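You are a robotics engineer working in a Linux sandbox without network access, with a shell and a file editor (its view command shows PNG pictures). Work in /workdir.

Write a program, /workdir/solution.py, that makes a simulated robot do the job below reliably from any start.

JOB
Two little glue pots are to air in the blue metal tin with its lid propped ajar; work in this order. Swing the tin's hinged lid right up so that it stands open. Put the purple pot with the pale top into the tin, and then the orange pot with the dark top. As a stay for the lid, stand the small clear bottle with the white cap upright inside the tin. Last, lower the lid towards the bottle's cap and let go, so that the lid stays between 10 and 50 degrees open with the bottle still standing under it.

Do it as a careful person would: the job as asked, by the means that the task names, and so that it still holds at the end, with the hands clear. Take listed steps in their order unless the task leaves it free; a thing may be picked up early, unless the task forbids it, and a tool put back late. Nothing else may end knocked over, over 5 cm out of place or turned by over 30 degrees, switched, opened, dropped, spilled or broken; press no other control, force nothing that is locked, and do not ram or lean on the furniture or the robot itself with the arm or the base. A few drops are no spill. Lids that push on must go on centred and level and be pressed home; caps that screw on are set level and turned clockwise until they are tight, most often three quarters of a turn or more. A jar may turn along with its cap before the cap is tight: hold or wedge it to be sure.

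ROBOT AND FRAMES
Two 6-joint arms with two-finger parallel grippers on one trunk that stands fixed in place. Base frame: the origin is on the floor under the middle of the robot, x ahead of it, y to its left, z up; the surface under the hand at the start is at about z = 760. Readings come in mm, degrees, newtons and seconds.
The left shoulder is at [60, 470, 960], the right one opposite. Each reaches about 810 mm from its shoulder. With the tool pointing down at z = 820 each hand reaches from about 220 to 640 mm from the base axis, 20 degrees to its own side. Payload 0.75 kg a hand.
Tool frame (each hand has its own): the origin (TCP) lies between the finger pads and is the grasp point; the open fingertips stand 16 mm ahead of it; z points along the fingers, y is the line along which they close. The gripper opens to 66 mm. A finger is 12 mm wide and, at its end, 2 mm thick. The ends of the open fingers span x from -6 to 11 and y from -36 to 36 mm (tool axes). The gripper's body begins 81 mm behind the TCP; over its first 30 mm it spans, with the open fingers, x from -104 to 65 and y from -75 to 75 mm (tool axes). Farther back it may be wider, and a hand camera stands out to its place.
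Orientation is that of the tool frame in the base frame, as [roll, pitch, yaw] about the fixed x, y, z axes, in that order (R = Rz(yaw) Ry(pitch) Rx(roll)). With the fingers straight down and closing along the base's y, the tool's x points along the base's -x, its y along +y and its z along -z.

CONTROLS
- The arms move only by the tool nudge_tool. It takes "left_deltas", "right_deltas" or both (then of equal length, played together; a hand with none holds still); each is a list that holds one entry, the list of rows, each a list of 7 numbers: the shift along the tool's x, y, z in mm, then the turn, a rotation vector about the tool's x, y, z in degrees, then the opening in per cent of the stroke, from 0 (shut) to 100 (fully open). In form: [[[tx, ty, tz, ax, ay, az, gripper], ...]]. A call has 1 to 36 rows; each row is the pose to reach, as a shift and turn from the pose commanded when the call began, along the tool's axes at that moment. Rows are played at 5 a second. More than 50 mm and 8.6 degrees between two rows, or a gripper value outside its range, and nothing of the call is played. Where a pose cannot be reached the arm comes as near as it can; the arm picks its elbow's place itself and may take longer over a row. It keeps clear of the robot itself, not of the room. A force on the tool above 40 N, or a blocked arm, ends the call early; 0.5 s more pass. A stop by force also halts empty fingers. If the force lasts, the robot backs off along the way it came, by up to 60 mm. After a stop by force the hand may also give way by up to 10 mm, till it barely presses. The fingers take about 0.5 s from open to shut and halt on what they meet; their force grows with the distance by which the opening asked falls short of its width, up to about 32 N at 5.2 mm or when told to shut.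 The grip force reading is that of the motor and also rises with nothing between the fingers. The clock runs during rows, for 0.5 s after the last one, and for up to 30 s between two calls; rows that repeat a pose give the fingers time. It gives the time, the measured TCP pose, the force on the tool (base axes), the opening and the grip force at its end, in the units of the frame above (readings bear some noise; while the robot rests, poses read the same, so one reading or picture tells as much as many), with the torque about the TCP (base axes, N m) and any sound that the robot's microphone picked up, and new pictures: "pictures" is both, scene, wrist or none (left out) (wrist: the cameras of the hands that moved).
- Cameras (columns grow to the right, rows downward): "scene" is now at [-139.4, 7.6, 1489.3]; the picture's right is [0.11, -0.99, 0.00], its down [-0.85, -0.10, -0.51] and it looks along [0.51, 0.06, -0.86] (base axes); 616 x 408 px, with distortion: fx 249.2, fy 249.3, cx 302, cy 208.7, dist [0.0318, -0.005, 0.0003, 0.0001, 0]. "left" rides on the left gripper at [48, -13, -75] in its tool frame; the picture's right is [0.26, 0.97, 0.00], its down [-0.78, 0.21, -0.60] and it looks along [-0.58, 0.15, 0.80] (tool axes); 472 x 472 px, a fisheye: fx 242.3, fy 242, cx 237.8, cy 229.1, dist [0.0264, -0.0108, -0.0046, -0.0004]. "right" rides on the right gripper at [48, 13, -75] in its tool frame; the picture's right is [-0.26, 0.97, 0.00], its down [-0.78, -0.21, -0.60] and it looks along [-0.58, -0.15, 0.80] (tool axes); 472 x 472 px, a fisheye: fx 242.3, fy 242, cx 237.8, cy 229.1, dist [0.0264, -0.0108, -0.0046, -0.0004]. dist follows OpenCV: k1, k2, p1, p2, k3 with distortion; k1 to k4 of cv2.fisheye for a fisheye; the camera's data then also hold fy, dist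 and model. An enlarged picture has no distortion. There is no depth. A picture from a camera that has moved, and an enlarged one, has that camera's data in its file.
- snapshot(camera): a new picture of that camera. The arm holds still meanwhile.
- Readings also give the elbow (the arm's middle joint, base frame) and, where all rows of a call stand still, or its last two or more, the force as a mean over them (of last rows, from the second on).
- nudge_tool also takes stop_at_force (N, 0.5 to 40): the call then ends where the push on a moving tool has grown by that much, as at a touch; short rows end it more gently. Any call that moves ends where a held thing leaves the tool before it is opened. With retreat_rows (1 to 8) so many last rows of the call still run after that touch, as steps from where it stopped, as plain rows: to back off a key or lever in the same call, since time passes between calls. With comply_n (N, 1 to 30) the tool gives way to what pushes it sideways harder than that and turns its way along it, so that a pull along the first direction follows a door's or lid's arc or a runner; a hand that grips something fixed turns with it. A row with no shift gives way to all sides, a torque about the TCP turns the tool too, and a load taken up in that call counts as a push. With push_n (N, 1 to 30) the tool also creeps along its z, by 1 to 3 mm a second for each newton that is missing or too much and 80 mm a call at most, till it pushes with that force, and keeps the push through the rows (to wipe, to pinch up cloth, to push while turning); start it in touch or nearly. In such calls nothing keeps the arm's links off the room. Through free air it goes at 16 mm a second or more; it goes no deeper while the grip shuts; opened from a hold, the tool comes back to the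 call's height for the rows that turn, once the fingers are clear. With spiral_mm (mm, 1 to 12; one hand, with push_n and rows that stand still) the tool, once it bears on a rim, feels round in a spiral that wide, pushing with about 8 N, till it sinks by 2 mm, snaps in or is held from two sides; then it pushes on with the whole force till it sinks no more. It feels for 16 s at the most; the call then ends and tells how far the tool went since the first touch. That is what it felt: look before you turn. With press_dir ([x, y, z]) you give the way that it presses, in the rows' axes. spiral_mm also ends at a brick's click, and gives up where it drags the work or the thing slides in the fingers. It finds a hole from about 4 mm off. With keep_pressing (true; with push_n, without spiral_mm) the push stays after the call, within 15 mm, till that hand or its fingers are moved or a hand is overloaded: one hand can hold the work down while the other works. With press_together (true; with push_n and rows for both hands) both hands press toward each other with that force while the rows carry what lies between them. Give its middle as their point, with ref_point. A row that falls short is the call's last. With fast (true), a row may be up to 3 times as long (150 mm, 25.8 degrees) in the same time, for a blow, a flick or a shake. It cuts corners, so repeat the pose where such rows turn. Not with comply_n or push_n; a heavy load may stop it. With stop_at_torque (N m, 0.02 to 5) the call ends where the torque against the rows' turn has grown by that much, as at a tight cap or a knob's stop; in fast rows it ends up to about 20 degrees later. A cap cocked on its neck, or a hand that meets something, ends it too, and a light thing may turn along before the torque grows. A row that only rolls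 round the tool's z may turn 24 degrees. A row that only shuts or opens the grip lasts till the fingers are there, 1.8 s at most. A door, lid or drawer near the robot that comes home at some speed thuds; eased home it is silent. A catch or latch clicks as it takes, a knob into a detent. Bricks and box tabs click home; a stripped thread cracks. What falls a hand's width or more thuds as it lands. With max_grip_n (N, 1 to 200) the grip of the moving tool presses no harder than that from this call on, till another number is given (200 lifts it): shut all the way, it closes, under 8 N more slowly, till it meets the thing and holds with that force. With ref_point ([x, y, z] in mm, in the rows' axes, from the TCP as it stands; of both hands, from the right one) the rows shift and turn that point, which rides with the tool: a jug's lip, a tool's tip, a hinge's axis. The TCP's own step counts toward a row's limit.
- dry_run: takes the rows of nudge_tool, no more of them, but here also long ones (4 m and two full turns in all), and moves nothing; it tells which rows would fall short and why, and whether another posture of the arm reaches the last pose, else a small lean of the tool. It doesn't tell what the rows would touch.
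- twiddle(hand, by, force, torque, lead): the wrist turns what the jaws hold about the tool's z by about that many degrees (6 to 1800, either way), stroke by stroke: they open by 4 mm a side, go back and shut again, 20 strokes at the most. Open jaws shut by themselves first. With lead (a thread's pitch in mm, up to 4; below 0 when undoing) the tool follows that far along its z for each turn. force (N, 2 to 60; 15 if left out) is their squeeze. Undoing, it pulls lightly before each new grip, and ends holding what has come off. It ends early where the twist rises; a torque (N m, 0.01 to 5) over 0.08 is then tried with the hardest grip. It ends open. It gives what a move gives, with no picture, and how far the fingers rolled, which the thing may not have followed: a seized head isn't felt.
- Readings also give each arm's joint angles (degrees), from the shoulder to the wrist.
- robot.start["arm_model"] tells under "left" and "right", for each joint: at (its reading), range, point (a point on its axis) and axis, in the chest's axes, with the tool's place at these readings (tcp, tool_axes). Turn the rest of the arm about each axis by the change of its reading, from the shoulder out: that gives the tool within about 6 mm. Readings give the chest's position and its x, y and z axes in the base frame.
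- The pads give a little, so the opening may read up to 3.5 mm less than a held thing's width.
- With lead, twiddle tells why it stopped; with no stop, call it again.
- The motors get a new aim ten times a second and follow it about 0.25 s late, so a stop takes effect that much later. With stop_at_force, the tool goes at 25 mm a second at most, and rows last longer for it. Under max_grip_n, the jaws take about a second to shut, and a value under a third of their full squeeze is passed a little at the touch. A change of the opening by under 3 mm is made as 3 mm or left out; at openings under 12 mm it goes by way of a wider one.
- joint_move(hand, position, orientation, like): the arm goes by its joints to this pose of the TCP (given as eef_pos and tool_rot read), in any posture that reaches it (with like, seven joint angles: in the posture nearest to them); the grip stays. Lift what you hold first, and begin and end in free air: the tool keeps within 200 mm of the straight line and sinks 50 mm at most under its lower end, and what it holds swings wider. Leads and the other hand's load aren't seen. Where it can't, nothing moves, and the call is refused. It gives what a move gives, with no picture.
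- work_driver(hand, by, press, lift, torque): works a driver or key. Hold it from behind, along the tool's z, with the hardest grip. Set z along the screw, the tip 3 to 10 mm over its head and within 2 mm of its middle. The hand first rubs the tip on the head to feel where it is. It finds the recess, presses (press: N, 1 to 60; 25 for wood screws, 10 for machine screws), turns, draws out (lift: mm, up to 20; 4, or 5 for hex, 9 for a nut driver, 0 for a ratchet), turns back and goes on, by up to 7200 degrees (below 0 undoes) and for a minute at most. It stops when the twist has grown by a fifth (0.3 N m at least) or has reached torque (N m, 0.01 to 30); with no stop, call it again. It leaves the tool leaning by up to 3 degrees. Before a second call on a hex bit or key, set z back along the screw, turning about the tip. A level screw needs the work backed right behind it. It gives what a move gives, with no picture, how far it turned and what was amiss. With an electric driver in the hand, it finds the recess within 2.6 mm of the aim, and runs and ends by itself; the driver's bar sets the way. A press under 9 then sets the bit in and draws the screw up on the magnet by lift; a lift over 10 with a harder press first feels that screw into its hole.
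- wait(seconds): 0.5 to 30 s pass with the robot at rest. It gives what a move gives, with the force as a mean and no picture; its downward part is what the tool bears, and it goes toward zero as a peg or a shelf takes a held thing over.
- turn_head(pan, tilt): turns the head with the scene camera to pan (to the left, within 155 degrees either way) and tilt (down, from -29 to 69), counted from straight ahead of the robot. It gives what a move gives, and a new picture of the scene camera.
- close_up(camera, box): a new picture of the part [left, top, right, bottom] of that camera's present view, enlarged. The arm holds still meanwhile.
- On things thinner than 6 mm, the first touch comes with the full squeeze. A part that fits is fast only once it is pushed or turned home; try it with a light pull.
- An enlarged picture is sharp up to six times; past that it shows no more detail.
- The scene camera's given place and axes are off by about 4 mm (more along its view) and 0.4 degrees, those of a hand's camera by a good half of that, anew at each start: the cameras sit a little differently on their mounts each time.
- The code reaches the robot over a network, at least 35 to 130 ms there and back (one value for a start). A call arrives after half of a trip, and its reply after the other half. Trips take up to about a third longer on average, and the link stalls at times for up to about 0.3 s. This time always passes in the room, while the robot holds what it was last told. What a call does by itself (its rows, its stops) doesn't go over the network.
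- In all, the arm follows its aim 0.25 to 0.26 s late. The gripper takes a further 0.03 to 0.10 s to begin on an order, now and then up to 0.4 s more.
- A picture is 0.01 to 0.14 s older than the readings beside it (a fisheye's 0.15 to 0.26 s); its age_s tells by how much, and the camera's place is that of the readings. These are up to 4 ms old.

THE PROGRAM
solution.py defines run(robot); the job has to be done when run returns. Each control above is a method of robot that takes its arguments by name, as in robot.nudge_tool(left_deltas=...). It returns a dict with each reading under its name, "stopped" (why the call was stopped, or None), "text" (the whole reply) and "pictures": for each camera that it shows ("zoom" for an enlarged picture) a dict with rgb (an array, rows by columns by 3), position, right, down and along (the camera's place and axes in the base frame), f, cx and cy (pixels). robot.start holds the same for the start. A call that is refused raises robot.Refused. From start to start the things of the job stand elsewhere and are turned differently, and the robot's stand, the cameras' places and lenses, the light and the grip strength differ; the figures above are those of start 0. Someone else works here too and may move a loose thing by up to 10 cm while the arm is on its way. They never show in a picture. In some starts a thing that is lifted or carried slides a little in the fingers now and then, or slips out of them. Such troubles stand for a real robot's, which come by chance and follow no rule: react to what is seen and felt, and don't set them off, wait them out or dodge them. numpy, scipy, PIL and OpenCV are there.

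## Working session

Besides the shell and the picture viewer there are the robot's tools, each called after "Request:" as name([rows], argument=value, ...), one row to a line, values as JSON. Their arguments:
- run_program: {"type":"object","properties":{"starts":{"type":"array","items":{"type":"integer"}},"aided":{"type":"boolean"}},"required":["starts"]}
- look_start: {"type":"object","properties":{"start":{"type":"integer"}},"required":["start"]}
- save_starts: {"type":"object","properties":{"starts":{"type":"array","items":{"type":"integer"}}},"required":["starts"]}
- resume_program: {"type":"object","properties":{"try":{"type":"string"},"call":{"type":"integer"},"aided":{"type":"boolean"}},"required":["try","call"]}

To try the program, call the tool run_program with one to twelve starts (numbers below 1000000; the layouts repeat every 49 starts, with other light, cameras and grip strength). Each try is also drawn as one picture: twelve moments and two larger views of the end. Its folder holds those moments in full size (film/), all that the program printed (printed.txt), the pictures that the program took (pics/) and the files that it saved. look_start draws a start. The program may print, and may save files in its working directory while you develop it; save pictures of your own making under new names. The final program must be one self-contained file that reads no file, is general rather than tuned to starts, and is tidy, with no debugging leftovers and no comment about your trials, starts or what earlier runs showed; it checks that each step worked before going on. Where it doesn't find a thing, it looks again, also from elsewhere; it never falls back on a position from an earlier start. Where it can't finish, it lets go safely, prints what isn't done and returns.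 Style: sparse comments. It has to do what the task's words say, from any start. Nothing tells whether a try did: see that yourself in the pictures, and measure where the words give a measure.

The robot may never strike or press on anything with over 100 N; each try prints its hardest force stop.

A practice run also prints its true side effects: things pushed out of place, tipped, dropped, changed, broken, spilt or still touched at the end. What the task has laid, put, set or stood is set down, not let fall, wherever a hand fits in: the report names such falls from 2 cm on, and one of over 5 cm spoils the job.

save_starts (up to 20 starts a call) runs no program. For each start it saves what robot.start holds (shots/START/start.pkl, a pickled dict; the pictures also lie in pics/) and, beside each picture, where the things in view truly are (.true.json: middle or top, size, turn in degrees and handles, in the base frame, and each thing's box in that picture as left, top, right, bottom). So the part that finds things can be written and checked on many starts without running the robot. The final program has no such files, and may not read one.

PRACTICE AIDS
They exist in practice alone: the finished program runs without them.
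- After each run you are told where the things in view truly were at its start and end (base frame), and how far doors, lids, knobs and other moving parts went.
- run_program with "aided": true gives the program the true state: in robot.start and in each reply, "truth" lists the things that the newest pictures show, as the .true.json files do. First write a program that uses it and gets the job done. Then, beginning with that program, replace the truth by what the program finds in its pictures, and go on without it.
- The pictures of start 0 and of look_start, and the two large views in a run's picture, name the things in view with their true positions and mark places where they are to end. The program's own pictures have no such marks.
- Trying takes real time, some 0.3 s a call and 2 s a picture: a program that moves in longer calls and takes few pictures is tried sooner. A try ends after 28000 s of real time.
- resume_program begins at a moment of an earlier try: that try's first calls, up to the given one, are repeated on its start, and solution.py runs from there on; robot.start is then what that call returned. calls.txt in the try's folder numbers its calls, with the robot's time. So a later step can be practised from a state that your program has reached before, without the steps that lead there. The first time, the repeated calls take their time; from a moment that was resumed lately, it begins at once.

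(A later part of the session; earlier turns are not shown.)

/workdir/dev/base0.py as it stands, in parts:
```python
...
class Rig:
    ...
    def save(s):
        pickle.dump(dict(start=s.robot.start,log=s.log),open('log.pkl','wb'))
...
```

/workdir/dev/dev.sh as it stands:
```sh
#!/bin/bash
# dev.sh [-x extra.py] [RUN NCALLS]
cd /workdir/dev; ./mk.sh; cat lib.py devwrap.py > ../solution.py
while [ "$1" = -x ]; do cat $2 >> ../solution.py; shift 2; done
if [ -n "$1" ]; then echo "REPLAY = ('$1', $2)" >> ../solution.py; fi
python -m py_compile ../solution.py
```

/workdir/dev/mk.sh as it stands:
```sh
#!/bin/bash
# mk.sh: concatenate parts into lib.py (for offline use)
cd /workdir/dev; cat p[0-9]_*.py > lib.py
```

Request:
run_program(starts=[1000,1001,1002,1003,1004,1005,1006,1007,1008,1009,1010,1011])

```text
start 1000: the program ran to its end; ended at 367 s after 171 calls; force stops 0; side effects: none; picture: runs/030_start1000/film.png
truly, at the start (base frame, mm): cash tin lid middle [429.0, -17.0, 832.0], turned to -0.0 degrees (shut 0.0, open 105.0); uv glue pot middle [458.0, -316.0, 769.0], turned 35.0 degrees; cash tin middle [430.0, -18.0, 795.0], turned -116.0 degrees; frame glue pot middle [475.0, -204.0, 769.0], turned -108.0 degrees; alcohol bottle middle [390.0, 171.0, 808.0], turned 145.0 degrees; lid middle [390.0, 171.0, 852.0], turned 145.0 degrees
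truly, at the end (base frame, mm): cash tin lid middle [430.0, -17.0, 857.0], turned to 16.3 degrees (shut 0.0, open 105.0); uv glue pot middle [419.0, -34.0, 773.0], turned 16.0 degrees; cash tin middle [428.0, -16.0, 795.0], turned -116.0 degrees; frame glue pot middle [385.0, -66.0, 773.0], turned -138.0 degrees; alcohol bottle middle [405.0, 20.0, 812.0], turned 162.0 degrees; nylon spudger middle [330.0, 700.0, 762.0], turned 90.0 degrees; uv curing lamp plug middle [565.0, 570.0, 802.0], turned 90.0 degrees; wireless charging pad plug middle [565.0, 420.0, 802.0], turned 90.0 degrees; opening pick middle [402.0, 700.0, 760.0], turned 90.0 degrees; opening pick middle [402.0, 760.0, 760.0], turned 90.0 degrees; steel screw dish middle [550.0, -350.0, 767.0], turned 90.0 degrees
truly, parts that move: cash tin lid turns from 0 (shut) to 105 (open) degrees: -0 at the start, -0 to 105 on the way, 16.3 at the end; parts box lid turns from 0 (shut) to 150 (open) degrees: -0 at the start, -0 to -0 on the way, -0 at the end; blower bulb slides from 0 (shut) to 14 (open) mm: -0 at the start, -0 to -0 on the way, -0 at the end; purple tweezers leg turns from 0 (shut) to 1 (open) degrees: -0 at the start, -0 to -0 on the way, -0 at the end; black swivel cap turns from 0 (shut) to 360 (open) degrees: -2.8 at the start, -2.8 to -2.8 on the way, -2.8 at the end; steel tweezers leg turns from 0 (shut) to 1 (open) degrees: -0 at the start, -0 to -0 on the way, -0 at the end
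Done: the lid rests on the bottle, 16 degrees open.

start 1001: the program ran to its end; ended at 300 s after 142 calls; force stops 0; side effects: none; picture: runs/030_start1001/film.png
truly, at the start (base frame, mm): cash tin lid middle [453.0, -88.0, 832.0], turned to -0.0 degrees (shut 0.0, open 105.0); uv glue pot middle [356.0, -408.0, 769.0], turned 11.0 degrees; cash tin middle [454.0, -88.0, 795.0], turned -85.0 degrees; frame glue pot middle [456.0, -298.0, 769.0], turned -147.0 degrees; alcohol bottle middle [403.0, 147.0, 808.0], turned 19.0 degrees; lid middle [403.0, 147.0, 852.0], turned 18.0 degrees; steel screw dish middle [550.0, -400.0, 767.0], turned 90.0 degrees; screen heating plate plug middle [565.0, 220.0, 802.0], turned 90.0 degrees
truly, at the end (base frame, mm): cash tin lid middle [457.0, -88.0, 862.0], turned to 19.8 degrees (shut 0.0, open 105.0); uv glue pot middle [439.0, -112.0, 773.0], turned 26.0 degrees; cash tin middle [453.0, -88.0, 795.0], turned -85.0 degrees; frame glue pot middle [455.0, -67.0, 773.0], turned -133.0 degrees; alcohol bottle middle [432.0, -26.0, 812.0], turned 19.0 degrees; nylon spudger middle [330.0, 650.0, 762.0], turned 90.0 degrees; opening pick middle [402.0, 650.0, 760.0], turned 90.0 degrees; uv curing lamp plug middle [565.0, 520.0, 802.0], turned 90.0 degrees; opening pick middle [402.0, 710.0, 760.0], turned 90.0 degrees; wireless charging pad plug middle [565.0, 370.0, 802.0], turned 90.0 degrees; steel screw dish middle [550.0, -400.0, 767.0], turned 90.0 degrees; ultrasonic bath plug middle [565.0, 710.0, 802.0], turned 90.0 degrees
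truly, parts that move: cash tin lid turns from 0 (shut) to 105 (open) degrees: -0 at the start, -0 to 105 on the way, 19.8 at the end; parts box lid turns from 0 (shut) to 150 (open) degrees: -0 at the start, -0 to -0 on the way, -0 at the end; blower bulb slides from 0 (shut) to 14 (open) mm: -0 at the start, -0 to -0 on the way, -0 at the end; steel tweezers leg turns from 0 (shut) to 1 (open) degrees: -0 at the start, -0 to -0 on the way, -0 at the end
Done: the lid rests on the bottle, 20 degrees open.

start 1002: the program ran to its end; ended at 325 s after 152 calls; force stops 0; side effects: none; picture: runs/030_start1002/film.png
truly, at the start (base frame, mm): cash tin lid middle [416.0, -86.0, 832.0], turned to -0.0 degrees (shut 0.0, open 105.0); uv glue pot middle [308.0, -345.0, 769.0], turned 17.0 degrees; cash tin middle [415.0, -86.0, 795.0], turned 84.0 degrees; frame glue pot middle [362.0, -251.0, 769.0], turned 143.0 degrees; alcohol bottle middle [393.0, 134.0, 808.0], turned -73.0 degrees; nylon spudger middle [330.0, 650.0, 762.0], turned 90.0 degrees; uv curing lamp plug middle [565.0, 520.0, 802.0], turned 90.0 degrees; opening pick middle [401.0, 650.0, 760.0], turned 90.0 degrees; wireless charging pad plug middle [565.0, 370.0, 802.0], turned 90.0 degrees
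truly, at the end (base frame, mm): cash tin lid middle [409.0, -86.0, 867.0], turned to 23.4 degrees (shut 0.0, open 105.0); uv glue pot middle [432.0, -90.0, 773.0], turned 3.0 degrees; cash tin middle [415.0, -87.0, 795.0], turned 85.0 degrees; frame glue pot middle [426.0, -156.0, 773.0], turned 173.0 degrees; alcohol bottle middle [422.0, -22.0, 812.0], turned -88.0 degrees; nylon spudger middle [330.0, 650.0, 762.0], turned 90.0 degrees; opening pick middle [401.0, 650.0, 760.0], turned 90.0 degrees; uv curing lamp plug middle [565.0, 520.0, 802.0], turned 90.0 degrees; opening pick middle [401.0, 710.0, 760.0], turned 90.0 degrees; wireless charging pad plug middle [565.0, 370.0, 802.0], turned 90.0 degrees; steel screw dish middle [550.0, -400.0, 767.0], turned 90.0 degrees; ultrasonic bath plug middle [565.0, 710.0, 802.0], turned 90.0 degrees
truly, parts that move: cash tin lid turns from 0 (shut) to 105 (open) degrees: -0 at the start, -0 to 105 on the way, 23.4 at the end; parts box lid turns from 0 (shut) to 150 (open) degrees: -0 at the start, -0 to -0 on the way, -0 at the end; blower bulb slides from 0 (shut) to 14 (open) mm: -0 at the start, -0 to -0 on the way, -0 at the end; purple tweezers leg turns from 0 (shut) to 1 (open) degrees: -0 at the start, -0 to -0 on the way, -0 at the end; black swivel cap turns from 0 (shut) to 360 (open) degrees: -2.8 at the start, -2.8 to -2.8 on the way, -2.8 at the end
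Trying to put the orange pot into the tin: the orange pot is not where it should be.
Done: the lid rests on the bottle, 22 degrees open.

start 1003: the program ran to its end; ended at 382 s after 181 calls; force stops 0; side effects: none; picture: runs/030_start1003/film.png
truly, at the start (base frame, mm): cash tin lid middle [423.0, -25.0, 832.0], turned to -0.0 degrees (shut 0.0, open 105.0); uv glue pot middle [344.0, -313.0, 769.0], turned 164.0 degrees; cash tin middle [423.0, -24.0, 795.0], turned -10.0 degrees; frame glue pot middle [481.0, -301.0, 769.0], turned -72.0 degrees; alcohol bottle middle [384.0, 130.0, 808.0], turned 168.0 degrees; nylon spudger middle [330.0, 650.0, 762.0], turned 90.0 degrees; uv curing lamp plug middle [565.0, 520.0, 802.0], turned 90.0 degrees; opening pick middle [402.0, 650.0, 760.0], turned 90.0 degrees; wireless charging pad plug middle [565.0, 370.0, 802.0], turned 90.0 degrees
truly, at the end (base frame, mm): cash tin lid middle [422.0, -22.0, 863.0], turned to 20.4 degrees (shut 0.0, open 105.0); uv glue pot middle [421.0, -26.0, 773.0], turned 163.0 degrees; cash tin middle [422.0, -27.0, 795.0], turned -10.0 degrees; frame glue pot middle [463.0, -51.0, 773.0], turned -72.0 degrees; alcohol bottle middle [352.0, -27.0, 812.0], turned -177.0 degrees; nylon spudger middle [330.0, 650.0, 762.0], turned 90.0 degrees; opening pick middle [402.0, 650.0, 760.0], turned 90.0 degrees; uv curing lamp plug middle [565.0, 520.0, 802.0], turned 90.0 degrees; wireless charging pad plug middle [565.0, 370.0, 802.0], turned 90.0 degrees; opening pick middle [402.0, 710.0, 760.0], turned 90.0 degrees; steel screw dish middle [550.0, -400.0, 767.0], turned 90.0 degrees; ultrasonic bath plug middle [565.0, 710.0, 802.0], turned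 90.0 degrees
truly, parts that move: cash tin lid turns from 0 (shut) to 105 (open) degrees: -0 at the start, -0 to 105 on the way, 20.4 at the end; parts box lid turns from 0 (shut) to 150 (open) degrees: -0 at the start, -0 to -0 on the way, -0 at the end; curing lamp lid turns from 0 (shut) to 105 (open) degrees: -0 at the start, -0 to -0 on the way, -0 at the end; black swivel cap turns from 0 (shut) to 360 (open) degrees: -2.8 at the start, -2.8 to -2.8 on the way, -2.8 at the end; blower bulb slides from 0 (shut) to 14 (open) mm: -0 at the start, -0 to -0 on the way, -0 at the end; purple tweezers leg turns from 0 (shut) to 1 (open) degrees: -0 at the start, -0 to -0 on the way, -0 at the end
Done: the lid rests on the bottle, 20 degrees open.

start 1004: the program ran to its end; ended at 329 s after 155 calls; force stops 0; side effects: none; picture: runs/030_start1004/film.png
truly, at the start (base frame, mm): cash tin lid middle [444.0, -57.0, 832.0], turned to -0.0 degrees (shut 0.0, open 105.0); uv glue pot middle [458.0, -341.0, 769.0], turned 23.0 degrees; cash tin middle [445.0, -56.0, 795.0], turned -25.0 degrees; frame glue pot middle [464.0, -251.0, 769.0], turned 54.0 degrees; alcohol bottle middle [426.0, 127.0, 808.0], turned 128.0 degrees; uv curing lamp plug middle [565.0, 520.0, 802.0], turned 90.0 degrees; wireless charging pad plug middle [565.0, 370.0, 802.0], turned 90.0 degrees; opening pick middle [402.0, 650.0, 760.0], turned 90.0 degrees; nylon spudger middle [330.0, 650.0, 762.0], turned 90.0 degrees; uv curing lamp cord middle [637.0, 484.0, 778.0]; ultrasonic bath plug middle [565.0, 710.0, 802.0], turned 90.0 degrees; opening pick middle [402.0, 710.0, 760.0], turned 90.0 degrees; screen heating plate plug middle [565.0, 220.0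, 802.0], turned 90.0 degrees; lid middle [426.0, 127.0, 852.0], turned 128.0 degrees; wireless charging pad cord middle [638.0, 334.0, 778.0]
truly, at the end (base frame, mm): cash tin lid middle [497.0, -113.0, 875.0], turned to 29.0 degrees (shut 0.0, open 105.0); uv glue pot middle [493.0, -121.0, 773.0], turned -7.0 degrees; cash tin middle [492.0, -122.0, 795.0], turned -26.0 degrees; frame glue pot middle [542.0, -124.0, 773.0], turned 24.0 degrees; alcohol bottle middle [418.0, -67.0, 812.0], turned 112.0 degrees; nylon spudger middle [330.0, 650.0, 762.0], turned 90.0 degrees; opening pick middle [402.0, 650.0, 760.0], turned 90.0 degrees; uv curing lamp plug middle [565.0, 520.0, 802.0], turned 90.0 degrees; opening pick middle [402.0, 710.0, 760.0], turned 90.0 degrees; wireless charging pad plug middle [565.0, 370.0, 802.0], turned 90.0 degrees; steel screw dish middle [550.0, -400.0, 767.0], turned 90.0 degrees; ultrasonic bath plug middle [565.0, 710.0, 802.0], turned 90.0 degrees
truly, parts that move: cash tin lid turns from 0 (shut) to 105 (open) degrees: -0 at the start, -0 to 105 on the way, 29 at the end; parts box lid turns from 0 (shut) to 150 (open) degrees: -0 at the start, -0 to -0 on the way, -0 at the end; black swivel cap turns from 0 (shut) to 360 (open) degrees: -2.8 at the start, -2.8 to -2.8 on the way, -2.8 at the end; blower bulb slides from 0 (shut) to 14 (open) mm: -0 at the start, -0 to -0 on the way, -0 at the end; purple tweezers leg turns from 0 (shut) to 1 (open) degrees: -0 at the start, -0 to -0 on the way, -0 at the end; steel tweezers leg turns from 0 (shut) to 1 (open) degrees: -0 at the start, -0 to -0 on the way, -0 at the end
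Trying to open the lid: the tin is not where it was.
Done: the lid rests on the bottle, 28 degrees open.

start 1005: the program ran to its end; ended at 330 s after 142 calls; force stops 0; side effects: none; picture: runs/030_start1005/film.png
truly, at the start (base frame, mm): cash tin lid middle [433.0, -176.0, 832.0], turned to -0.0 degrees (shut 0.0, open 105.0); uv glue pot middle [258.0, -432.0, 769.0], turned 82.0 degrees; cash tin middle [433.0, -177.0, 795.0], turned 170.0 degrees; frame glue pot middle [481.0, -386.0, 769.0], turned -6.0 degrees; alcohol bottle middle [416.0, 94.0, 808.0], turned -35.0 degrees; nylon spudger middle [330.0, 600.0, 762.0], turned 90.0 degrees; opening pick middle [402.0, 600.0, 760.0], turned 90.0 degrees; uv curing lamp plug middle [565.0, 470.0, 802.0], turned 90.0 degrees
truly, at the end (base frame, mm): cash tin lid middle [433.0, -179.0, 857.0], turned to 16.5 degrees (shut 0.0, open 105.0); cash tin middle [433.0, -176.0, 795.0], turned 169.0 degrees; frame glue pot middle [387.0, -170.0, 773.0], turned 24.0 degrees; alcohol bottle middle [504.0, -155.0, 812.0], turned -65.0 degrees; nylon spudger middle [330.0, 600.0, 762.0], turned 90.0 degrees; opening pick middle [402.0, 600.0, 760.0], turned 90.0 degrees; opening pick middle [402.0, 660.0, 760.0], turned 90.0 degrees; uv curing lamp plug middle [565.0, 470.0, 802.0], turned 90.0 degrees; steel screw dish middle [550.0, -450.0, 767.0], turned 90.0 degrees; ultrasonic bath plug middle [565.0, 660.0, 802.0], turned 90.0 degrees; wireless charging pad plug middle [565.0, 320.0, 802.0], turned 90.0 degrees
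truly, parts that move: cash tin lid turns from 0 (shut) to 105 (open) degrees: -0 at the start, -0 to 105 on the way, 16.5 at the end; parts box lid turns from 0 (shut) to 150 (open) degrees: -0 at the start, -0 to -0 on the way, -0 at the end; blower bulb slides from 0 (shut) to 14 (open) mm: -0 at the start, -0 to -0 on the way, -0 at the end; purple tweezers leg turns from 0 (shut) to 1 (open) degrees: -0 at the start, -0 to -0 on the way, -0 at the end; black swivel cap turns from 0 (shut) to 360 (open) degrees: -2.8 at the start, -2.8 to -2.8 on the way, -2.8 at the end; green swivel cap turns from 0 (shut) to 360 (open) degrees: -2.9 at the start, -2.9 to -2.9 on the way, -2.9 at the end; steel tweezers leg turns from 0 (shut) to 1 (open) degrees: -0 at the start, -0 to -0 on the way, -0 at the end
Done: the lid rests on the bottle, 16 degrees open.

start 1006: the program ran to its end; ended at 351 s after 160 calls; force stops 0; side effects: none; picture: runs/030_start1006/film.png
truly, at the start (base frame, mm): cash tin lid middle [462.0, -14.0, 832.0], turned to -0.0 degrees (shut 0.0, open 105.0); uv glue pot middle [325.0, -300.0, 769.0], turned -100.0 degrees; cash tin middle [463.0, -15.0, 795.0], turned -143.0 degrees; frame glue pot middle [303.0, -208.0, 769.0], turned -2.0 degrees; alcohol bottle middle [406.0, 169.0, 808.0], turned -159.0 degrees; lid middle [406.0, 169.0, 852.0], turned -159.0 degrees; screen heating plate plug middle [565.0, 270.0, 802.0], turned 90.0 degrees
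truly, at the end (base frame, mm): cash tin lid middle [444.0, 6.0, 857.0], turned to 16.1 degrees (shut 0.0, open 105.0); uv glue pot middle [378.0, -17.0, 773.0], turned -104.0 degrees; cash tin middle [442.0, 8.0, 795.0], turned -143.0 degrees; alcohol bottle middle [419.0, 38.0, 812.0], turned -159.0 degrees; uv curing lamp plug middle [565.0, 570.0, 802.0], turned 90.0 degrees; wireless charging pad plug middle [565.0, 420.0, 802.0], turned 90.0 degrees; nylon spudger middle [330.0, 700.0, 762.0], turned 90.0 degrees; opening pick middle [402.0, 700.0, 760.0], turned 90.0 degrees; opening pick middle [402.0, 760.0, 760.0], turned 90.0 degrees; steel screw dish middle [550.0, -350.0, 767.0], turned 90.0 degrees; screen heating plate plug middle [565.0, 270.0, 802.0], turned 90.0 degrees
truly, parts that move: cash tin lid turns from 0 (shut) to 105 (open) degrees: -0 at the start, -0 to 105 on the way, 16.1 at the end; parts box lid turns from 0 (shut) to 150 (open) degrees: -0 at the start, -0 to -0 on the way, -0 at the end; purple tweezers leg turns from 0 (shut) to 1 (open) degrees: -0 at the start, -0 to -0 on the way, -0 at the end; blower bulb slides from 0 (shut) to 14 (open) mm: -0 at the start, -0 to -0 on the way, -0 at the end; black swivel cap turns from 0 (shut) to 360 (open) degrees: -2.8 at the start, -2.8 to -2.8 on the way, -2.8 at the end; green swivel cap turns from 0 (shut) to 360 (open) degrees: -2.9 at the start, -2.9 to -2.9 on the way, -2.9 at the end
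Done: the lid rests on the bottle, 16 degrees open.

start 1007: the program ran to its end; ended at 344 s after 151 calls; force stops 0; side effects: none; picture: runs/030_start1007/film.png
truly, at the start (base frame, mm): cash tin lid middle [457.0, -95.0, 832.0], turned to -0.0 degrees (shut 0.0, open 105.0); uv glue pot middle [323.0, -239.0, 769.0], turned 63.0 degrees; cash tin middle [457.0, -96.0, 795.0], turned 170.0 degrees; frame glue pot middle [386.0, -354.0, 769.0], turned 135.0 degrees; alcohol bottle middle [419.0, 131.0, 808.0], turned 32.0 degrees; lid middle [419.0, 131.0, 852.0], turned 31.0 degrees; screen heating plate plug middle [565.0, 220.0, 802.0], turned 90.0 degrees
truly, at the end (base frame, mm): cash tin lid middle [456.0, -98.0, 858.0], turned to 17.1 degrees (shut 0.0, open 105.0); uv glue pot middle [408.0, -106.0, 773.0], turned 152.0 degrees; cash tin middle [457.0, -96.0, 795.0], turned 170.0 degrees; frame glue pot middle [460.0, -77.0, 773.0], turned 134.0 degrees; alcohol bottle middle [397.0, -54.0, 812.0], turned 16.0 degrees; nylon spudger middle [330.0, 650.0, 762.0], turned 90.0 degrees; opening pick middle [402.0, 650.0, 760.0], turned 90.0 degrees; uv curing lamp plug middle [565.0, 520.0, 802.0], turned 90.0 degrees; opening pick middle [402.0, 710.0, 760.0], turned 90.0 degrees; wireless charging pad plug middle [565.0, 370.0, 802.0], turned 90.0 degrees; steel screw dish middle [550.0, -400.0, 767.0], turned 90.0 degrees; ultrasonic bath plug middle [565.0, 710.0, 802.0], turned 90.0 degrees
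truly, parts that move: cash tin lid turns from 0 (shut) to 105 (open) degrees: -0 at the start, -0 to 105 on the way, 17.1 at the end; parts box lid turns from 0 (shut) to 150 (open) degrees: -0 at the start, -0 to -0 on the way, -0 at the end; blower bulb slides from 0 (shut) to 14 (open) mm: -0 at the start, -0 to -0 on the way, -0 at the end; purple tweezers leg turns from 0 (shut) to 1 (open) degrees: -0 at the start, -0 to -0 on the way, -0 at the end; steel tweezers leg turns from 0 (shut) to 1 (open) degrees: -0 at the start, -0 to -0 on the way, -0 at the end
Done: the lid rests on the bottle, 17 degrees open.

start 1008: the program ran to its end; ended at 311 s after 144 calls; force stops 0; side effects: none; picture: runs/030_start1008/film.png
truly, at the start (base frame, mm): cash tin lid middle [447.0, -158.0, 832.0], turned to -0.0 degrees (shut 0.0, open 105.0); uv glue pot middle [289.0, -258.0, 769.0], turned -100.0 degrees; cash tin middle [446.0, -158.0, 795.0], turned 109.0 degrees; frame glue pot middle [416.0, -332.0, 769.0], turned 0.0 degrees; alcohol bottle middle [412.0, 86.0, 808.0], turned 9.0 degrees; nylon spudger middle [330.0, 600.0, 762.0], turned 90.0 degrees; opening pick middle [402.0, 600.0, 760.0], turned 90.0 degrees; uv curing lamp plug middle [565.0, 470.0, 802.0], turned 90.0 degrees; opening pick middle [402.0, 660.0, 760.0], turned 90.0 degrees
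truly, at the end (base frame, mm): cash tin lid middle [437.0, -161.0, 876.0], turned to 30.0 degrees (shut 0.0, open 105.0); uv glue pot middle [423.0, -141.0, 773.0], turned -41.0 degrees; cash tin middle [448.0, -158.0, 795.0], turned 109.0 degrees; frame glue pot middle [461.0, -200.0, 773.0], turned 30.0 degrees; alcohol bottle middle [401.0, -82.0, 812.0], turned -5.0 degrees; nylon spudger middle [330.0, 600.0, 762.0], turned 90.0 degrees; opening pick middle [402.0, 600.0, 760.0], turned 90.0 degrees; opening pick middle [402.0, 660.0, 760.0], turned 90.0 degrees; uv curing lamp plug middle [565.0, 470.0, 802.0], turned 90.0 degrees; steel screw dish middle [550.0, -450.0, 767.0], turned 90.0 degrees; ultrasonic bath plug middle [565.0, 660.0, 802.0], turned 90.0 degrees; wireless charging pad plug middle [565.0, 320.0, 802.0], turned 90.0 degrees
truly, parts that move: cash tin lid turns from 0 (shut) to 105 (open) degrees: -0 at the start, -0 to 105 on the way, 30 at the end; parts box lid turns from 0 (shut) to 150 (open) degrees: -0 at the start, -0 to -0 on the way, -0 at the end; blower bulb slides from 0 (shut) to 14 (open) mm: -0 at the start, -0 to -0 on the way, -0 at the end; steel tweezers leg turns from 0 (shut) to 1 (open) degrees: -0 at the start, -0 to -0 on the way, -0 at the end; purple tweezers leg turns from 0 (shut) to 1 (open) degrees: -0 at the start, -0 to -0 on the way, -0 at the end; green swivel cap turns from 0 (shut) to 360 (open) degrees: -2.9 at the start, -2.9 to -2.9 on the way, -2.9 at the end; black swivel cap turns from 0 (shut) to 360 (open) degrees: -2.8 at the start, -2.8 to -2.8 on the way, -2.8 at the end
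Done: the lid rests on the bottle, 30 degrees open.

start 1009: the program ran to its end; ended at 340 s after 154 calls; force stops 0; side effects: none; picture: runs/030_start1009/film.png
truly, at the start (base frame, mm): cash tin lid middle [444.0, -146.0, 832.0], turned to -0.0 degrees (shut 0.0, open 105.0); uv glue pot middle [263.0, -395.0, 769.0], turned -2.0 degrees; cash tin middle [445.0, -147.0, 795.0], turned -146.0 degrees; frame glue pot middle [478.0, -344.0, 769.0], turned 101.0 degrees; alcohol bottle middle [398.0, 46.0, 808.0], turned 180.0 degrees; uv curing lamp plug middle [565.0, 420.0, 802.0], turned 90.0 degrees; opening pick middle [402.0, 550.0, 760.0], turned 90.0 degrees; nylon spudger middle [330.0, 550.0, 762.0], turned 90.0 degrees; ultrasonic bath plug middle [565.0, 610.0, 802.0], turned 90.0 degrees; opening pick middle [402.0, 610.0, 760.0], turned 90.0 degrees; wireless charging pad plug middle [565.0, 270.0, 802.0], turned 90.0 degrees; lid middle [398.0, 46.0, 852.0], turned 179.0 degrees; uv curing lamp cord middle [637.0, 384.0, 778.0]; ultrasonic bath cord middle [649.0, 571.0, 777.0]
truly, at the end (base frame, mm): cash tin lid middle [448.0, -149.0, 862.0], turned to 19.6 degrees (shut 0.0, open 105.0); uv glue pot middle [448.0, -149.0, 773.0], turned 15.0 degrees; cash tin middle [446.0, -146.0, 795.0], turned -146.0 degrees; frame glue pot middle [399.0, -157.0, 773.0], turned 132.0 degrees; alcohol bottle middle [494.0, -94.0, 812.0], turned 180.0 degrees; nylon spudger middle [330.0, 550.0, 762.0], turned 90.0 degrees; opening pick middle [402.0, 550.0, 760.0], turned 90.0 degrees; opening pick middle [402.0, 610.0, 760.0], turned 90.0 degrees; uv curing lamp plug middle [565.0, 420.0, 802.0], turned 90.0 degrees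; ultrasonic bath plug middle [565.0, 610.0, 802.0], turned 90.0 degrees; steel screw dish middle [550.0, -500.0, 767.0], turned 90.0 degrees; glue spreader middle [430.0, 760.0, 763.0], turned 90.0 degrees
truly, parts that move: cash tin lid turns from 0 (shut) to 105 (open) degrees: -0 at the start, -0 to 105 on the way, 19.6 at the end; parts box lid turns from 0 (shut) to 150 (open) degrees: -0 at the start, -0 to -0 on the way, -0 at the end; purple tweezers leg turns from 0 (shut) to 1 (open) degrees: -0 at the start, -0 to -0 on the way, -0 at the end; blower bulb slides from 0 (shut) to 14 (open) mm: -0 at the start, -0 to -0 on the way, -0 at the end; blue swivel cap turns from 0 (shut) to 360 (open) degrees: -1.7 at the start, -1.7 to -1.7 on the way, -1.7 at the end; black swivel cap turns from 0 (shut) to 360 (open) degrees: -2.8 at the start, -2.8 to -2.8 on the way, -2.8 at the end; steel tweezers leg turns from 0 (shut) to 1 (open) degrees: -0 at the start, -0 to -0 on the way, -0 at the end
Trying to put the purple pot into the tin: the purple pot is not where it should be.
Done: the lid rests on the bottle, 19 degrees open.

start 1010: the program ran to its end; ended at 335 s after 151 calls; force stops 0; side effects: none; picture: runs/030_start1010/film.png
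truly, at the start (base frame, mm): cash tin lid middle [439.0, -113.0, 832.0], turned to -0.0 degrees (shut 0.0, open 105.0); uv glue pot middle [245.0, -301.0, 769.0], turned 167.0 degrees; cash tin middle [438.0, -112.0, 795.0], turned 36.0 degrees; frame glue pot middle [325.0, -329.0, 769.0], turned -163.0 degrees; alcohol bottle middle [388.0, 119.0, 808.0], turned -18.0 degrees; uv curing lamp plug middle [565.0, 520.0, 802.0], turned 90.0 degrees; wireless charging pad plug middle [565.0, 370.0, 802.0], turned 90.0 degrees; opening pick middle [402.0, 650.0, 760.0], turned 90.0 degrees; nylon spudger middle [330.0, 650.0, 762.0], turned 90.0 degrees; uv curing lamp cord middle [637.0, 484.0, 778.0]; ultrasonic bath plug middle [565.0, 710.0, 802.0], turned 90.0 degrees; opening pick middle [402.0, 710.0, 760.0], turned 90.0 degrees; screen heating plate plug middle [565.0, 220.0, 802.0], turned 90.0 degrees; wireless charging pad cord middle [638.0, 334.0, 778.0]; lid middle [388.0, 119.0, 852.0], turned -18.0 degrees; steel screw dish middle [550.0, -400.0, 767.0], turned 90.0 degrees
truly, at the end (base frame, mm): cash tin lid middle [406.0, -183.0, 878.0], turned to 31.8 degrees (shut 0.0, open 105.0); uv glue pot middle [423.0, -207.0, 773.0], turned 151.0 degrees; cash tin middle [413.0, -193.0, 795.0], turned 35.0 degrees; frame glue pot middle [471.0, -196.0, 773.0], turned 137.0 degrees; alcohol bottle middle [453.0, -137.0, 812.0], turned 12.0 degrees; nylon spudger middle [330.0, 650.0, 762.0], turned 90.0 degrees; opening pick middle [402.0, 650.0, 760.0], turned 90.0 degrees; uv curing lamp plug middle [565.0, 520.0, 802.0], turned 90.0 degrees; opening pick middle [402.0, 710.0, 760.0], turned 90.0 degrees; wireless charging pad plug middle [565.0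, 370.0, 802.0], turned 90.0 degrees; steel screw dish middle [550.0, -400.0, 767.0], turned 90.0 degrees; ultrasonic bath plug middle [565.0, 710.0, 802.0], turned 90.0 degrees
truly, parts that move: cash tin lid turns from 0 (shut) to 105 (open) degrees: -0 at the start, -0 to 105 on the way, 31.8 at the end; parts box lid turns from 0 (shut) to 150 (open) degrees: -0 at the start, -0 to -0 on the way, -0 at the end; blower bulb slides from 0 (shut) to 14 (open) mm: -0 at the start, -0 to -0 on the way, -0 at the end; purple tweezers leg turns from 0 (shut) to 1 (open) degrees: -0 at the start, -0 to -0 on the way, -0 at the end; black swivel cap turns from 0 (shut) to 360 (open) degrees: -2.8 at the start, -2.8 to -2.8 on the way, -2.8 at the end
Trying to open the lid: the tin is not where it was.
Done: the lid rests on the bottle, 32 degrees open.

start 1011: the program ran to its end; ended at 320 s after 148 calls; force stops 0; side effects: none; picture: runs/030_start1011/film.png
truly, at the start (base frame, mm): cash tin lid middle [418.0, -65.0, 832.0], turned to -0.0 degrees (shut 0.0, open 105.0); uv glue pot middle [423.0, -332.0, 769.0], turned -95.0 degrees; cash tin middle [417.0, -64.0, 795.0], turned 66.0 degrees; frame glue pot middle [339.0, -327.0, 769.0], turned 59.0 degrees; alcohol bottle middle [400.0, 130.0, 808.0], turned 90.0 degrees; lid middle [400.0, 130.0, 852.0], turned 90.0 degrees; screen heating plate plug middle [565.0, 220.0, 802.0], turned 90.0 degrees
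truly, at the end (base frame, mm): cash tin lid middle [410.0, -62.0, 867.0], turned to 23.3 degrees (shut 0.0, open 105.0); uv glue pot middle [413.0, -62.0, 773.0], turned -115.0 degrees; cash tin middle [415.0, -65.0, 795.0], turned 66.0 degrees; frame glue pot middle [413.0, -111.0, 773.0], turned 75.0 degrees; alcohol bottle middle [443.0, -5.0, 812.0], turned 90.0 degrees; nylon spudger middle [330.0, 650.0, 762.0], turned 90.0 degrees; opening pick middle [402.0, 650.0, 760.0], turned 90.0 degrees; uv curing lamp plug middle [565.0, 520.0, 802.0], turned 90.0 degrees; opening pick middle [402.0, 710.0, 760.0], turned 90.0 degrees; wireless charging pad plug middle [565.0, 370.0, 802.0], turned 90.0 degrees; steel screw dish middle [550.0, -400.0, 767.0], turned 90.0 degrees; ultrasonic bath plug middle [565.0, 710.0, 802.0], turned 90.0 degrees
truly, parts that move: cash tin lid turns from 0 (shut) to 105 (open) degrees: -0 at the start, -0 to 105 on the way, 23.3 at the end; parts box lid turns from 0 (shut) to 150 (open) degrees: -0 at the start, -0 to -0 on the way, -0 at the end; purple tweezers leg turns from 0 (shut) to 1 (open) degrees: -0 at the start, -0 to -0 on the way, -0 at the end; blower bulb slides from 0 (shut) to 14 (open) mm: -0 at the start, -0 to -0 on the way, -0 at the end; black swivel cap turns from 0 (shut) to 360 (open) degrees: -2.8 at the start, -2.8 to -2.8 on the way, -2.8 at the end
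Done: the lid rests on the bottle, 23 degrees open.
```

View /workdir/runs/030_start1005/film.png

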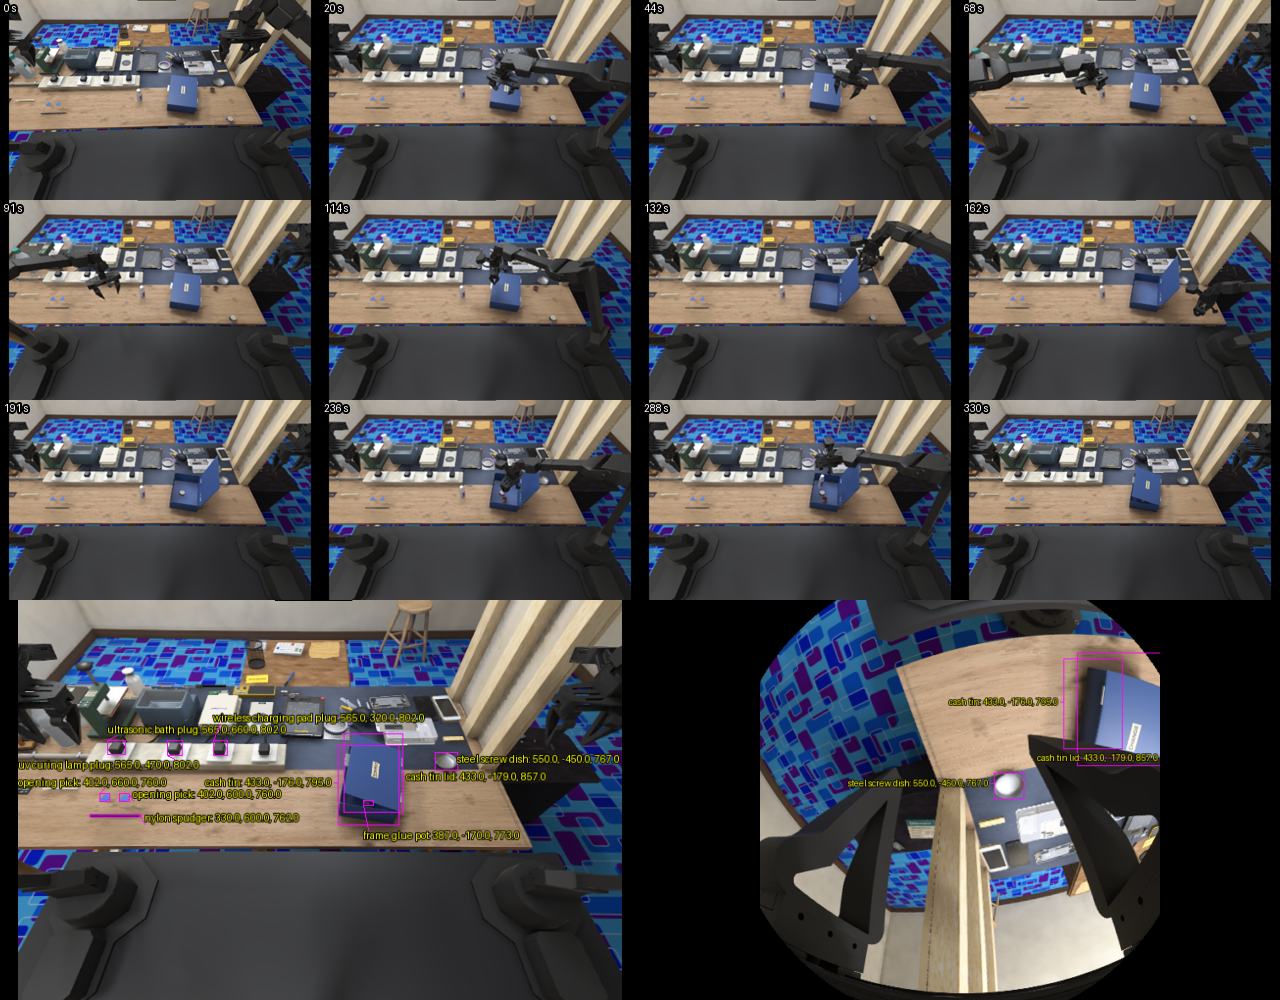

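```bash
cd /workdir; cp solution.py dev/final_030.py; ls runs/030_start1005 runs/030_start1005/film; ls runs/030_start1005/pics | grep -v json | tail -22; ls runs/030_start1006/pics | grep -v json | tail -22; df -h /workdir | tail -1; du -sh runs
```

```text
runs/030_start1005:
calls.txt
film
film.png
pics
printed.txt
solution.py

runs/030_start1005/film:
00_0s.png
01_20s.png
02_44s.png
03_68s.png
04_91s.png
05_114s.png
06_132s.png
07_162s.png
08_191s.png
09_236s.png
10_288s.png
11_330s.png
076_zoom.png
079_right.png
081_right.png
089_right.png
097_right.png
102_zoom.png
103_zoom.png
106_right.png
108_right.png
115_right.png
123_right.png
127_zoom.png
128_zoom.png
132_right.png
134_right.png
140_right.png
152_right.png
155_zoom.png
156_zoom.png
158_right.png
161_right.png
171_zoom.png
100_right.png
103_right.png
109_right.png
117_right.png
121_zoom.png
122_zoom.png
124_zoom.png
126_right.png
128_right.png
134_right.png
142_right.png
147_zoom.png
148_zoom.png
150_left.png
152_left.png
158_left.png
170_left.png
174_zoom.png
175_zoom.png
179_left.png
181_left.png
191_zoom.png
/dev/vda        252G  9.1G   73G  12% /
6.3G	runs
```

```bash
cd /workdir; python - <<'E'
from PIL import Image
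fs=['runs/030_start1005/pics/155_zoom.png','runs/030_start1005/pics/152_right.png','runs/030_start1006/pics/174_zoom.png','runs/030_start1006/pics/170_left.png']
ims=[Image.open(f).convert('RGB') for f in fs]
W=Image.new('RGB',(1100,950))
for im,p in zip(ims,[(0,0),(620,0),(0,475),(620,475)]): W.paste(im,p)
W.save('pics/m1.png')
E
```

```text
(no output)
```

View /workdir/pics/m1.png

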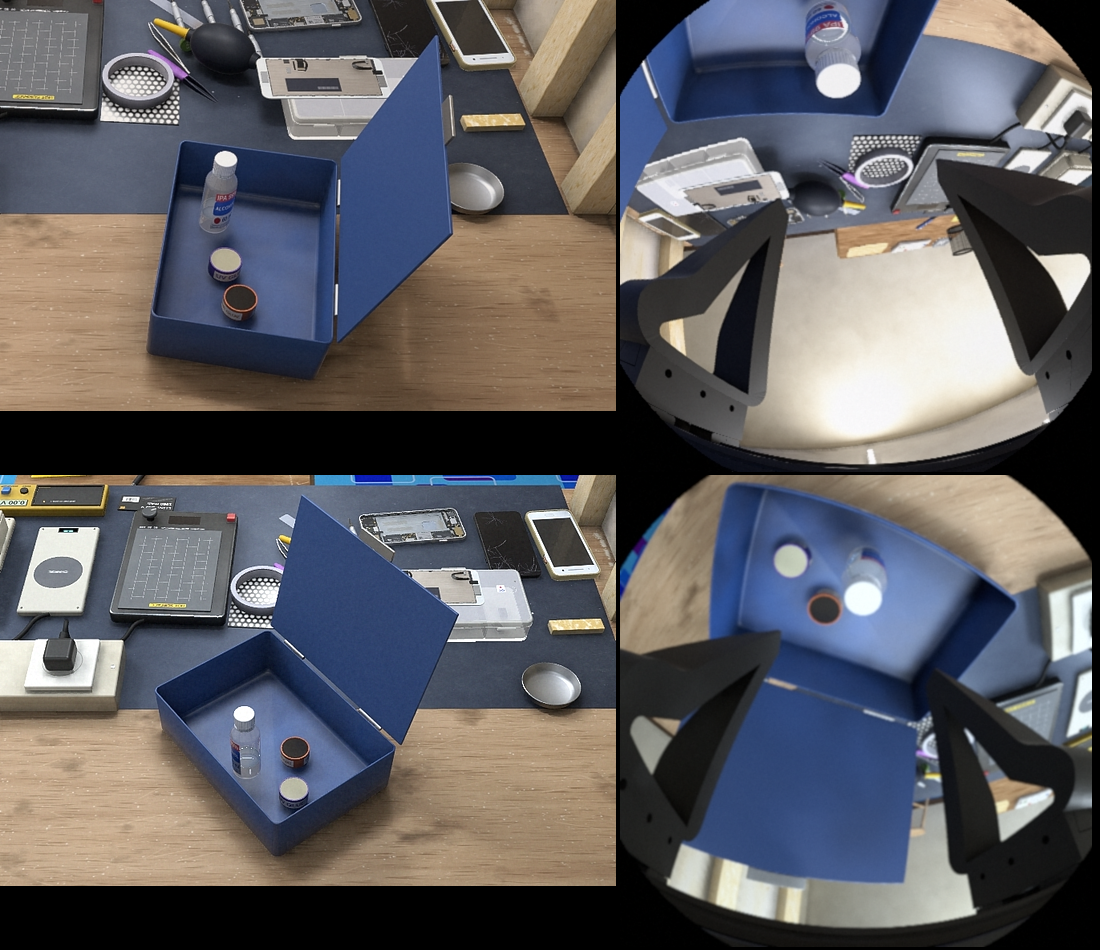

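```bash
cd /workdir; for r in 021 023 025 026 027 028 029 030; do grep -H -E "Trying|Giving|Not done" runs/${r}_*/printed.txt | sed 's#runs/##; s#/printed.txt##' | cut -c1-150; done; cat dev/k7.py | head -30
```

```text
021_start231:Trying to open the lid: the tin is not where it was.
021_start234:Trying to put the bottle into the tin: the right hand has lost its hold.
021_start234:Trying to put the bottle into the tin: the bottle is not where it should be.
021_start234:Trying to put the bottle into the tin: the right hand drifted as it closed.
021_start237:Trying to open the lid: the tin is not where it was.
021_start237:Trying to open the lid: the tin is not where it was.
021_start237:Trying to lower the lid onto the bottle: the tin is not where it was.
021_start237:Trying to lower the lid onto the bottle: the right hand closed to 0 mm instead of 50.
021_start237:Trying to lower the lid onto the bottle: the tin is not where it was.
021_start237:Trying to lower the lid onto the bottle: the right hand closed to 0 mm instead of 50.
021_start237:Trying to lower the lid onto the bottle: the tin is not where it was.
021_start237:Trying to lower the lid onto the bottle: the right hand closed to 0 mm instead of 50.
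021_start237:Trying to lower the lid onto the bottle: the right hand closed to 0 mm instead of 50.
023_start249:Trying to put the orange pot into the tin: the tin is not where it was.
023_start255:Trying to put the purple pot into the tin: the purple pot is not where it should be.
023_start256:Trying to put the bottle into the tin: the left hand has lost its hold.
025_start263:Trying to put the orange pot into the tin: tipped.
025_start263:Trying to lower the lid onto the bottle: the left hand did not get to its place.
025_start264:Trying to put the bottle into the tin: tipped.
025_start264:Trying to put the bottle into the tin: the bottle is not where it should be.
025_start265:Trying to put the bottle into the tin: tipped.
025_start265:Trying to put the bottle into the tin: the bottle is not where it should be.
025_start265:Trying to put the bottle into the tin: no hand can move the bottle.
025_start265:Trying to put the bottle into the tin: no hand can move the bottle.
025_start265:Trying to put the bottle into the tin: no hand can move the bottle.
025_start265:Trying to put the bottle into the tin: no hand can move the bottle.
025_start265:Trying to put the bottle into the tin: no hand can move the bottle.
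025_start265:Trying to put the bottle into the tin: no hand can move the bottle.
025_start265:Not done: put the bottle into the tin; lower the lid onto the bottle.
025_start266:Trying to put the purple pot into the tin: tipped.
025_start266:Trying to put the purple pot into the tin: the right hand closed to 37 mm instead of 34.
025_start267:Trying to put the purple pot into the tin: tipped.
025_start267:Trying to put the bottle into the tin: the left hand is held back.
025_start267:Trying to look round: the bottle is not where it should be.
025_start267:Trying to put the bottle into the tin: no hand can move the bottle.
025_start267:Trying to put the bottle into the tin: no hand can move the bottle.
025_start267:Trying to put the bottle into the tin: no hand can move the bottle.
025_start267:Trying to put the bottle into the tin: no hand can move the bottle.
025_start267:Trying to put the bottle into the tin: no hand can move the bottle.
025_start267:Trying to put the bottle into the tin: no hand can move the bottle.
025_start267:Trying to put the bottle into the tin: no hand can move the bottle.
025_start267:Not done: put the bottle into the tin; lower the lid onto the bottle.
025_start268:Trying to put the purple pot into the tin: tipped.
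025_start268:Trying to put the purple pot into the tin: the right hand has lost its hold.
025_start268:Trying to put the purple pot into the tin: the purple pot was not found.
025_start268:Trying to put the purple pot into the tin: the purple pot was not found.
025_start268:Trying to put the purple pot into the tin: the purple pot was not found.
025_start268:Trying to put the purple pot into the tin: the purple pot was not found.
025_start268:Trying to put the purple pot into the tin: the purple pot was not found.
025_start268:Not done: put the purple pot into the tin; put the orange pot into the tin; put the bottle into the tin; lower the lid onto the bottle.
025_start269:Trying to put the orange pot into the tin: the orange pot is not where it should be.
025_start269:Trying to put the orange pot into the tin: no hand can move the orange pot.
025_start269:Trying to put the orange pot into the tin: no hand can move the orange pot.
025_start269:Trying to put the orange pot into the tin: no hand can move the orange pot.
025_start269:Trying to put the orange pot into the tin: no hand can move the orange pot.
025_start269:Trying to put the orange pot into the tin: no hand can move the orange pot.
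025_start269:Trying to put the orange pot into the tin: no hand can move the orange pot.
025_start269:Trying to put the orange pot into the tin: no hand can move the orange pot.
025_start269:Not done: put the orange pot into the tin; put the bottle into the tin; lower the lid onto the bottle.
025_start270:Trying to put the purple pot into the tin: tipped.
025_start270:Trying to put the purple pot into the tin: the tin is not where it was.
026_start275:Trying to put the bottle into the tin: the right hand has lost its hold.
026_start275:Trying to put the bottle into the tin: the right hand has lost its hold.
026_start277:Trying to put the orange pot into the tin: the right hand is held back.
026_start278:Trying to put the purple pot into the tin: the purple pot is not where it should be.
026_start282:Trying to put the orange pot into the tin: the orange pot is not where it should be.
027_start287:Trying to put the orange pot into the tin: the right hand has lost its hold.
027_start306:Trying to put the purple pot into the tin: the purple pot is not where it should be.
027_start319:Trying to put the orange pot into the tin: the orange pot is not where it should be.
027_start321:Trying to put the orange pot into the tin: the right hand has lost its hold.
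027_start321:Trying to put the orange pot into the tin: the orange pot was not found.
027_start321:Trying to put the orange pot into the tin: the orange pot was not found.
027_start321:Trying to put the orange pot into the tin: the orange pot was not found.
027_start321:Trying to put the orange pot into the tin: the orange pot was not found.
027_start321:Trying to put the orange pot into the tin: the orange pot was not found.
027_start321:Trying to put the orange pot into the tin: the orange pot was not found.
027_start321:Trying to put the orange pot into the tin: the orange pot was not found.
027_start321:Not done: put the orange pot into the tin; put the bottle into the tin; lower the lid onto the bottle.
028_start374:Trying to put the orange pot into the tin: the orange pot is not where it should be.
028_start374:Trying to put the bottle into the tin: the bottle is not where it should be.
029_start400:Trying to open the lid: the tin is not where it was.
029_start401:Trying to put the purple pot into the tin: the left hand did not get to its place.
029_start405:Trying to open the lid: the tin is not where it was.
029_start411:Trying to open the lid: the tin is not where it was.
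030_start1002:Trying to put the orange pot into the tin: the orange pot is not where it should be.
030_start1004:Trying to open the lid: the tin is not where it was.
030_start1009:Trying to put the purple pot into the tin: the purple pot is not where it should be.
030_start1010:Trying to open the lid: the tin is not where it was.
# jumps of things between consecutive truth lines while not held (moves by the other person)
import glob,re,numpy as np
for d in sorted(glob.glob('/workdir/runs/0*/log.txt')):
    L=open(d).read().split('\n'); last={}; first={}; out=[]
    touched=set()
    for l in L:
        m=re.match(r'(\d+)\s+T (cash tin|uv glue pot|frame glue pot|alcohol bottle) \[(.*?)\]\s*(\S*)',l)
        if m:
            n=m[2]; p=np.array(eval(m[3])); first.setdefault(n,p)
            if n in last and n not in touched and abs(p[2]-first[n][2])>2: touched.add(n)
            if n not in touched and np.linalg.norm(p-first[n])>45: out.append((n,first[n],m[1])); touched.add(n); out[-1]+= (p,m[4])
            elif out and out[-1][0]==n and int(m[1])<int(out[-1][2])+3 and abs(p[2]-first[n][2])<2: out[-1]=out[-1][:3]+(p,m[4])
            last[n]=p
    for n,a,c,b,y in out: print(d.split('/')[3],n,a[:2],'->',b[:2],'d',(b-a)[:2],round(np.linalg.norm(b-a)),y if n=='cash tin' else '')
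```

```bash
cd /workdir/dev && ./dev.sh && tail -2 ../solution.py
```

```text
    _out.flush()
    _pickle.dump((robot.start, _rec.log), open('log.pkl', 'wb'))
```

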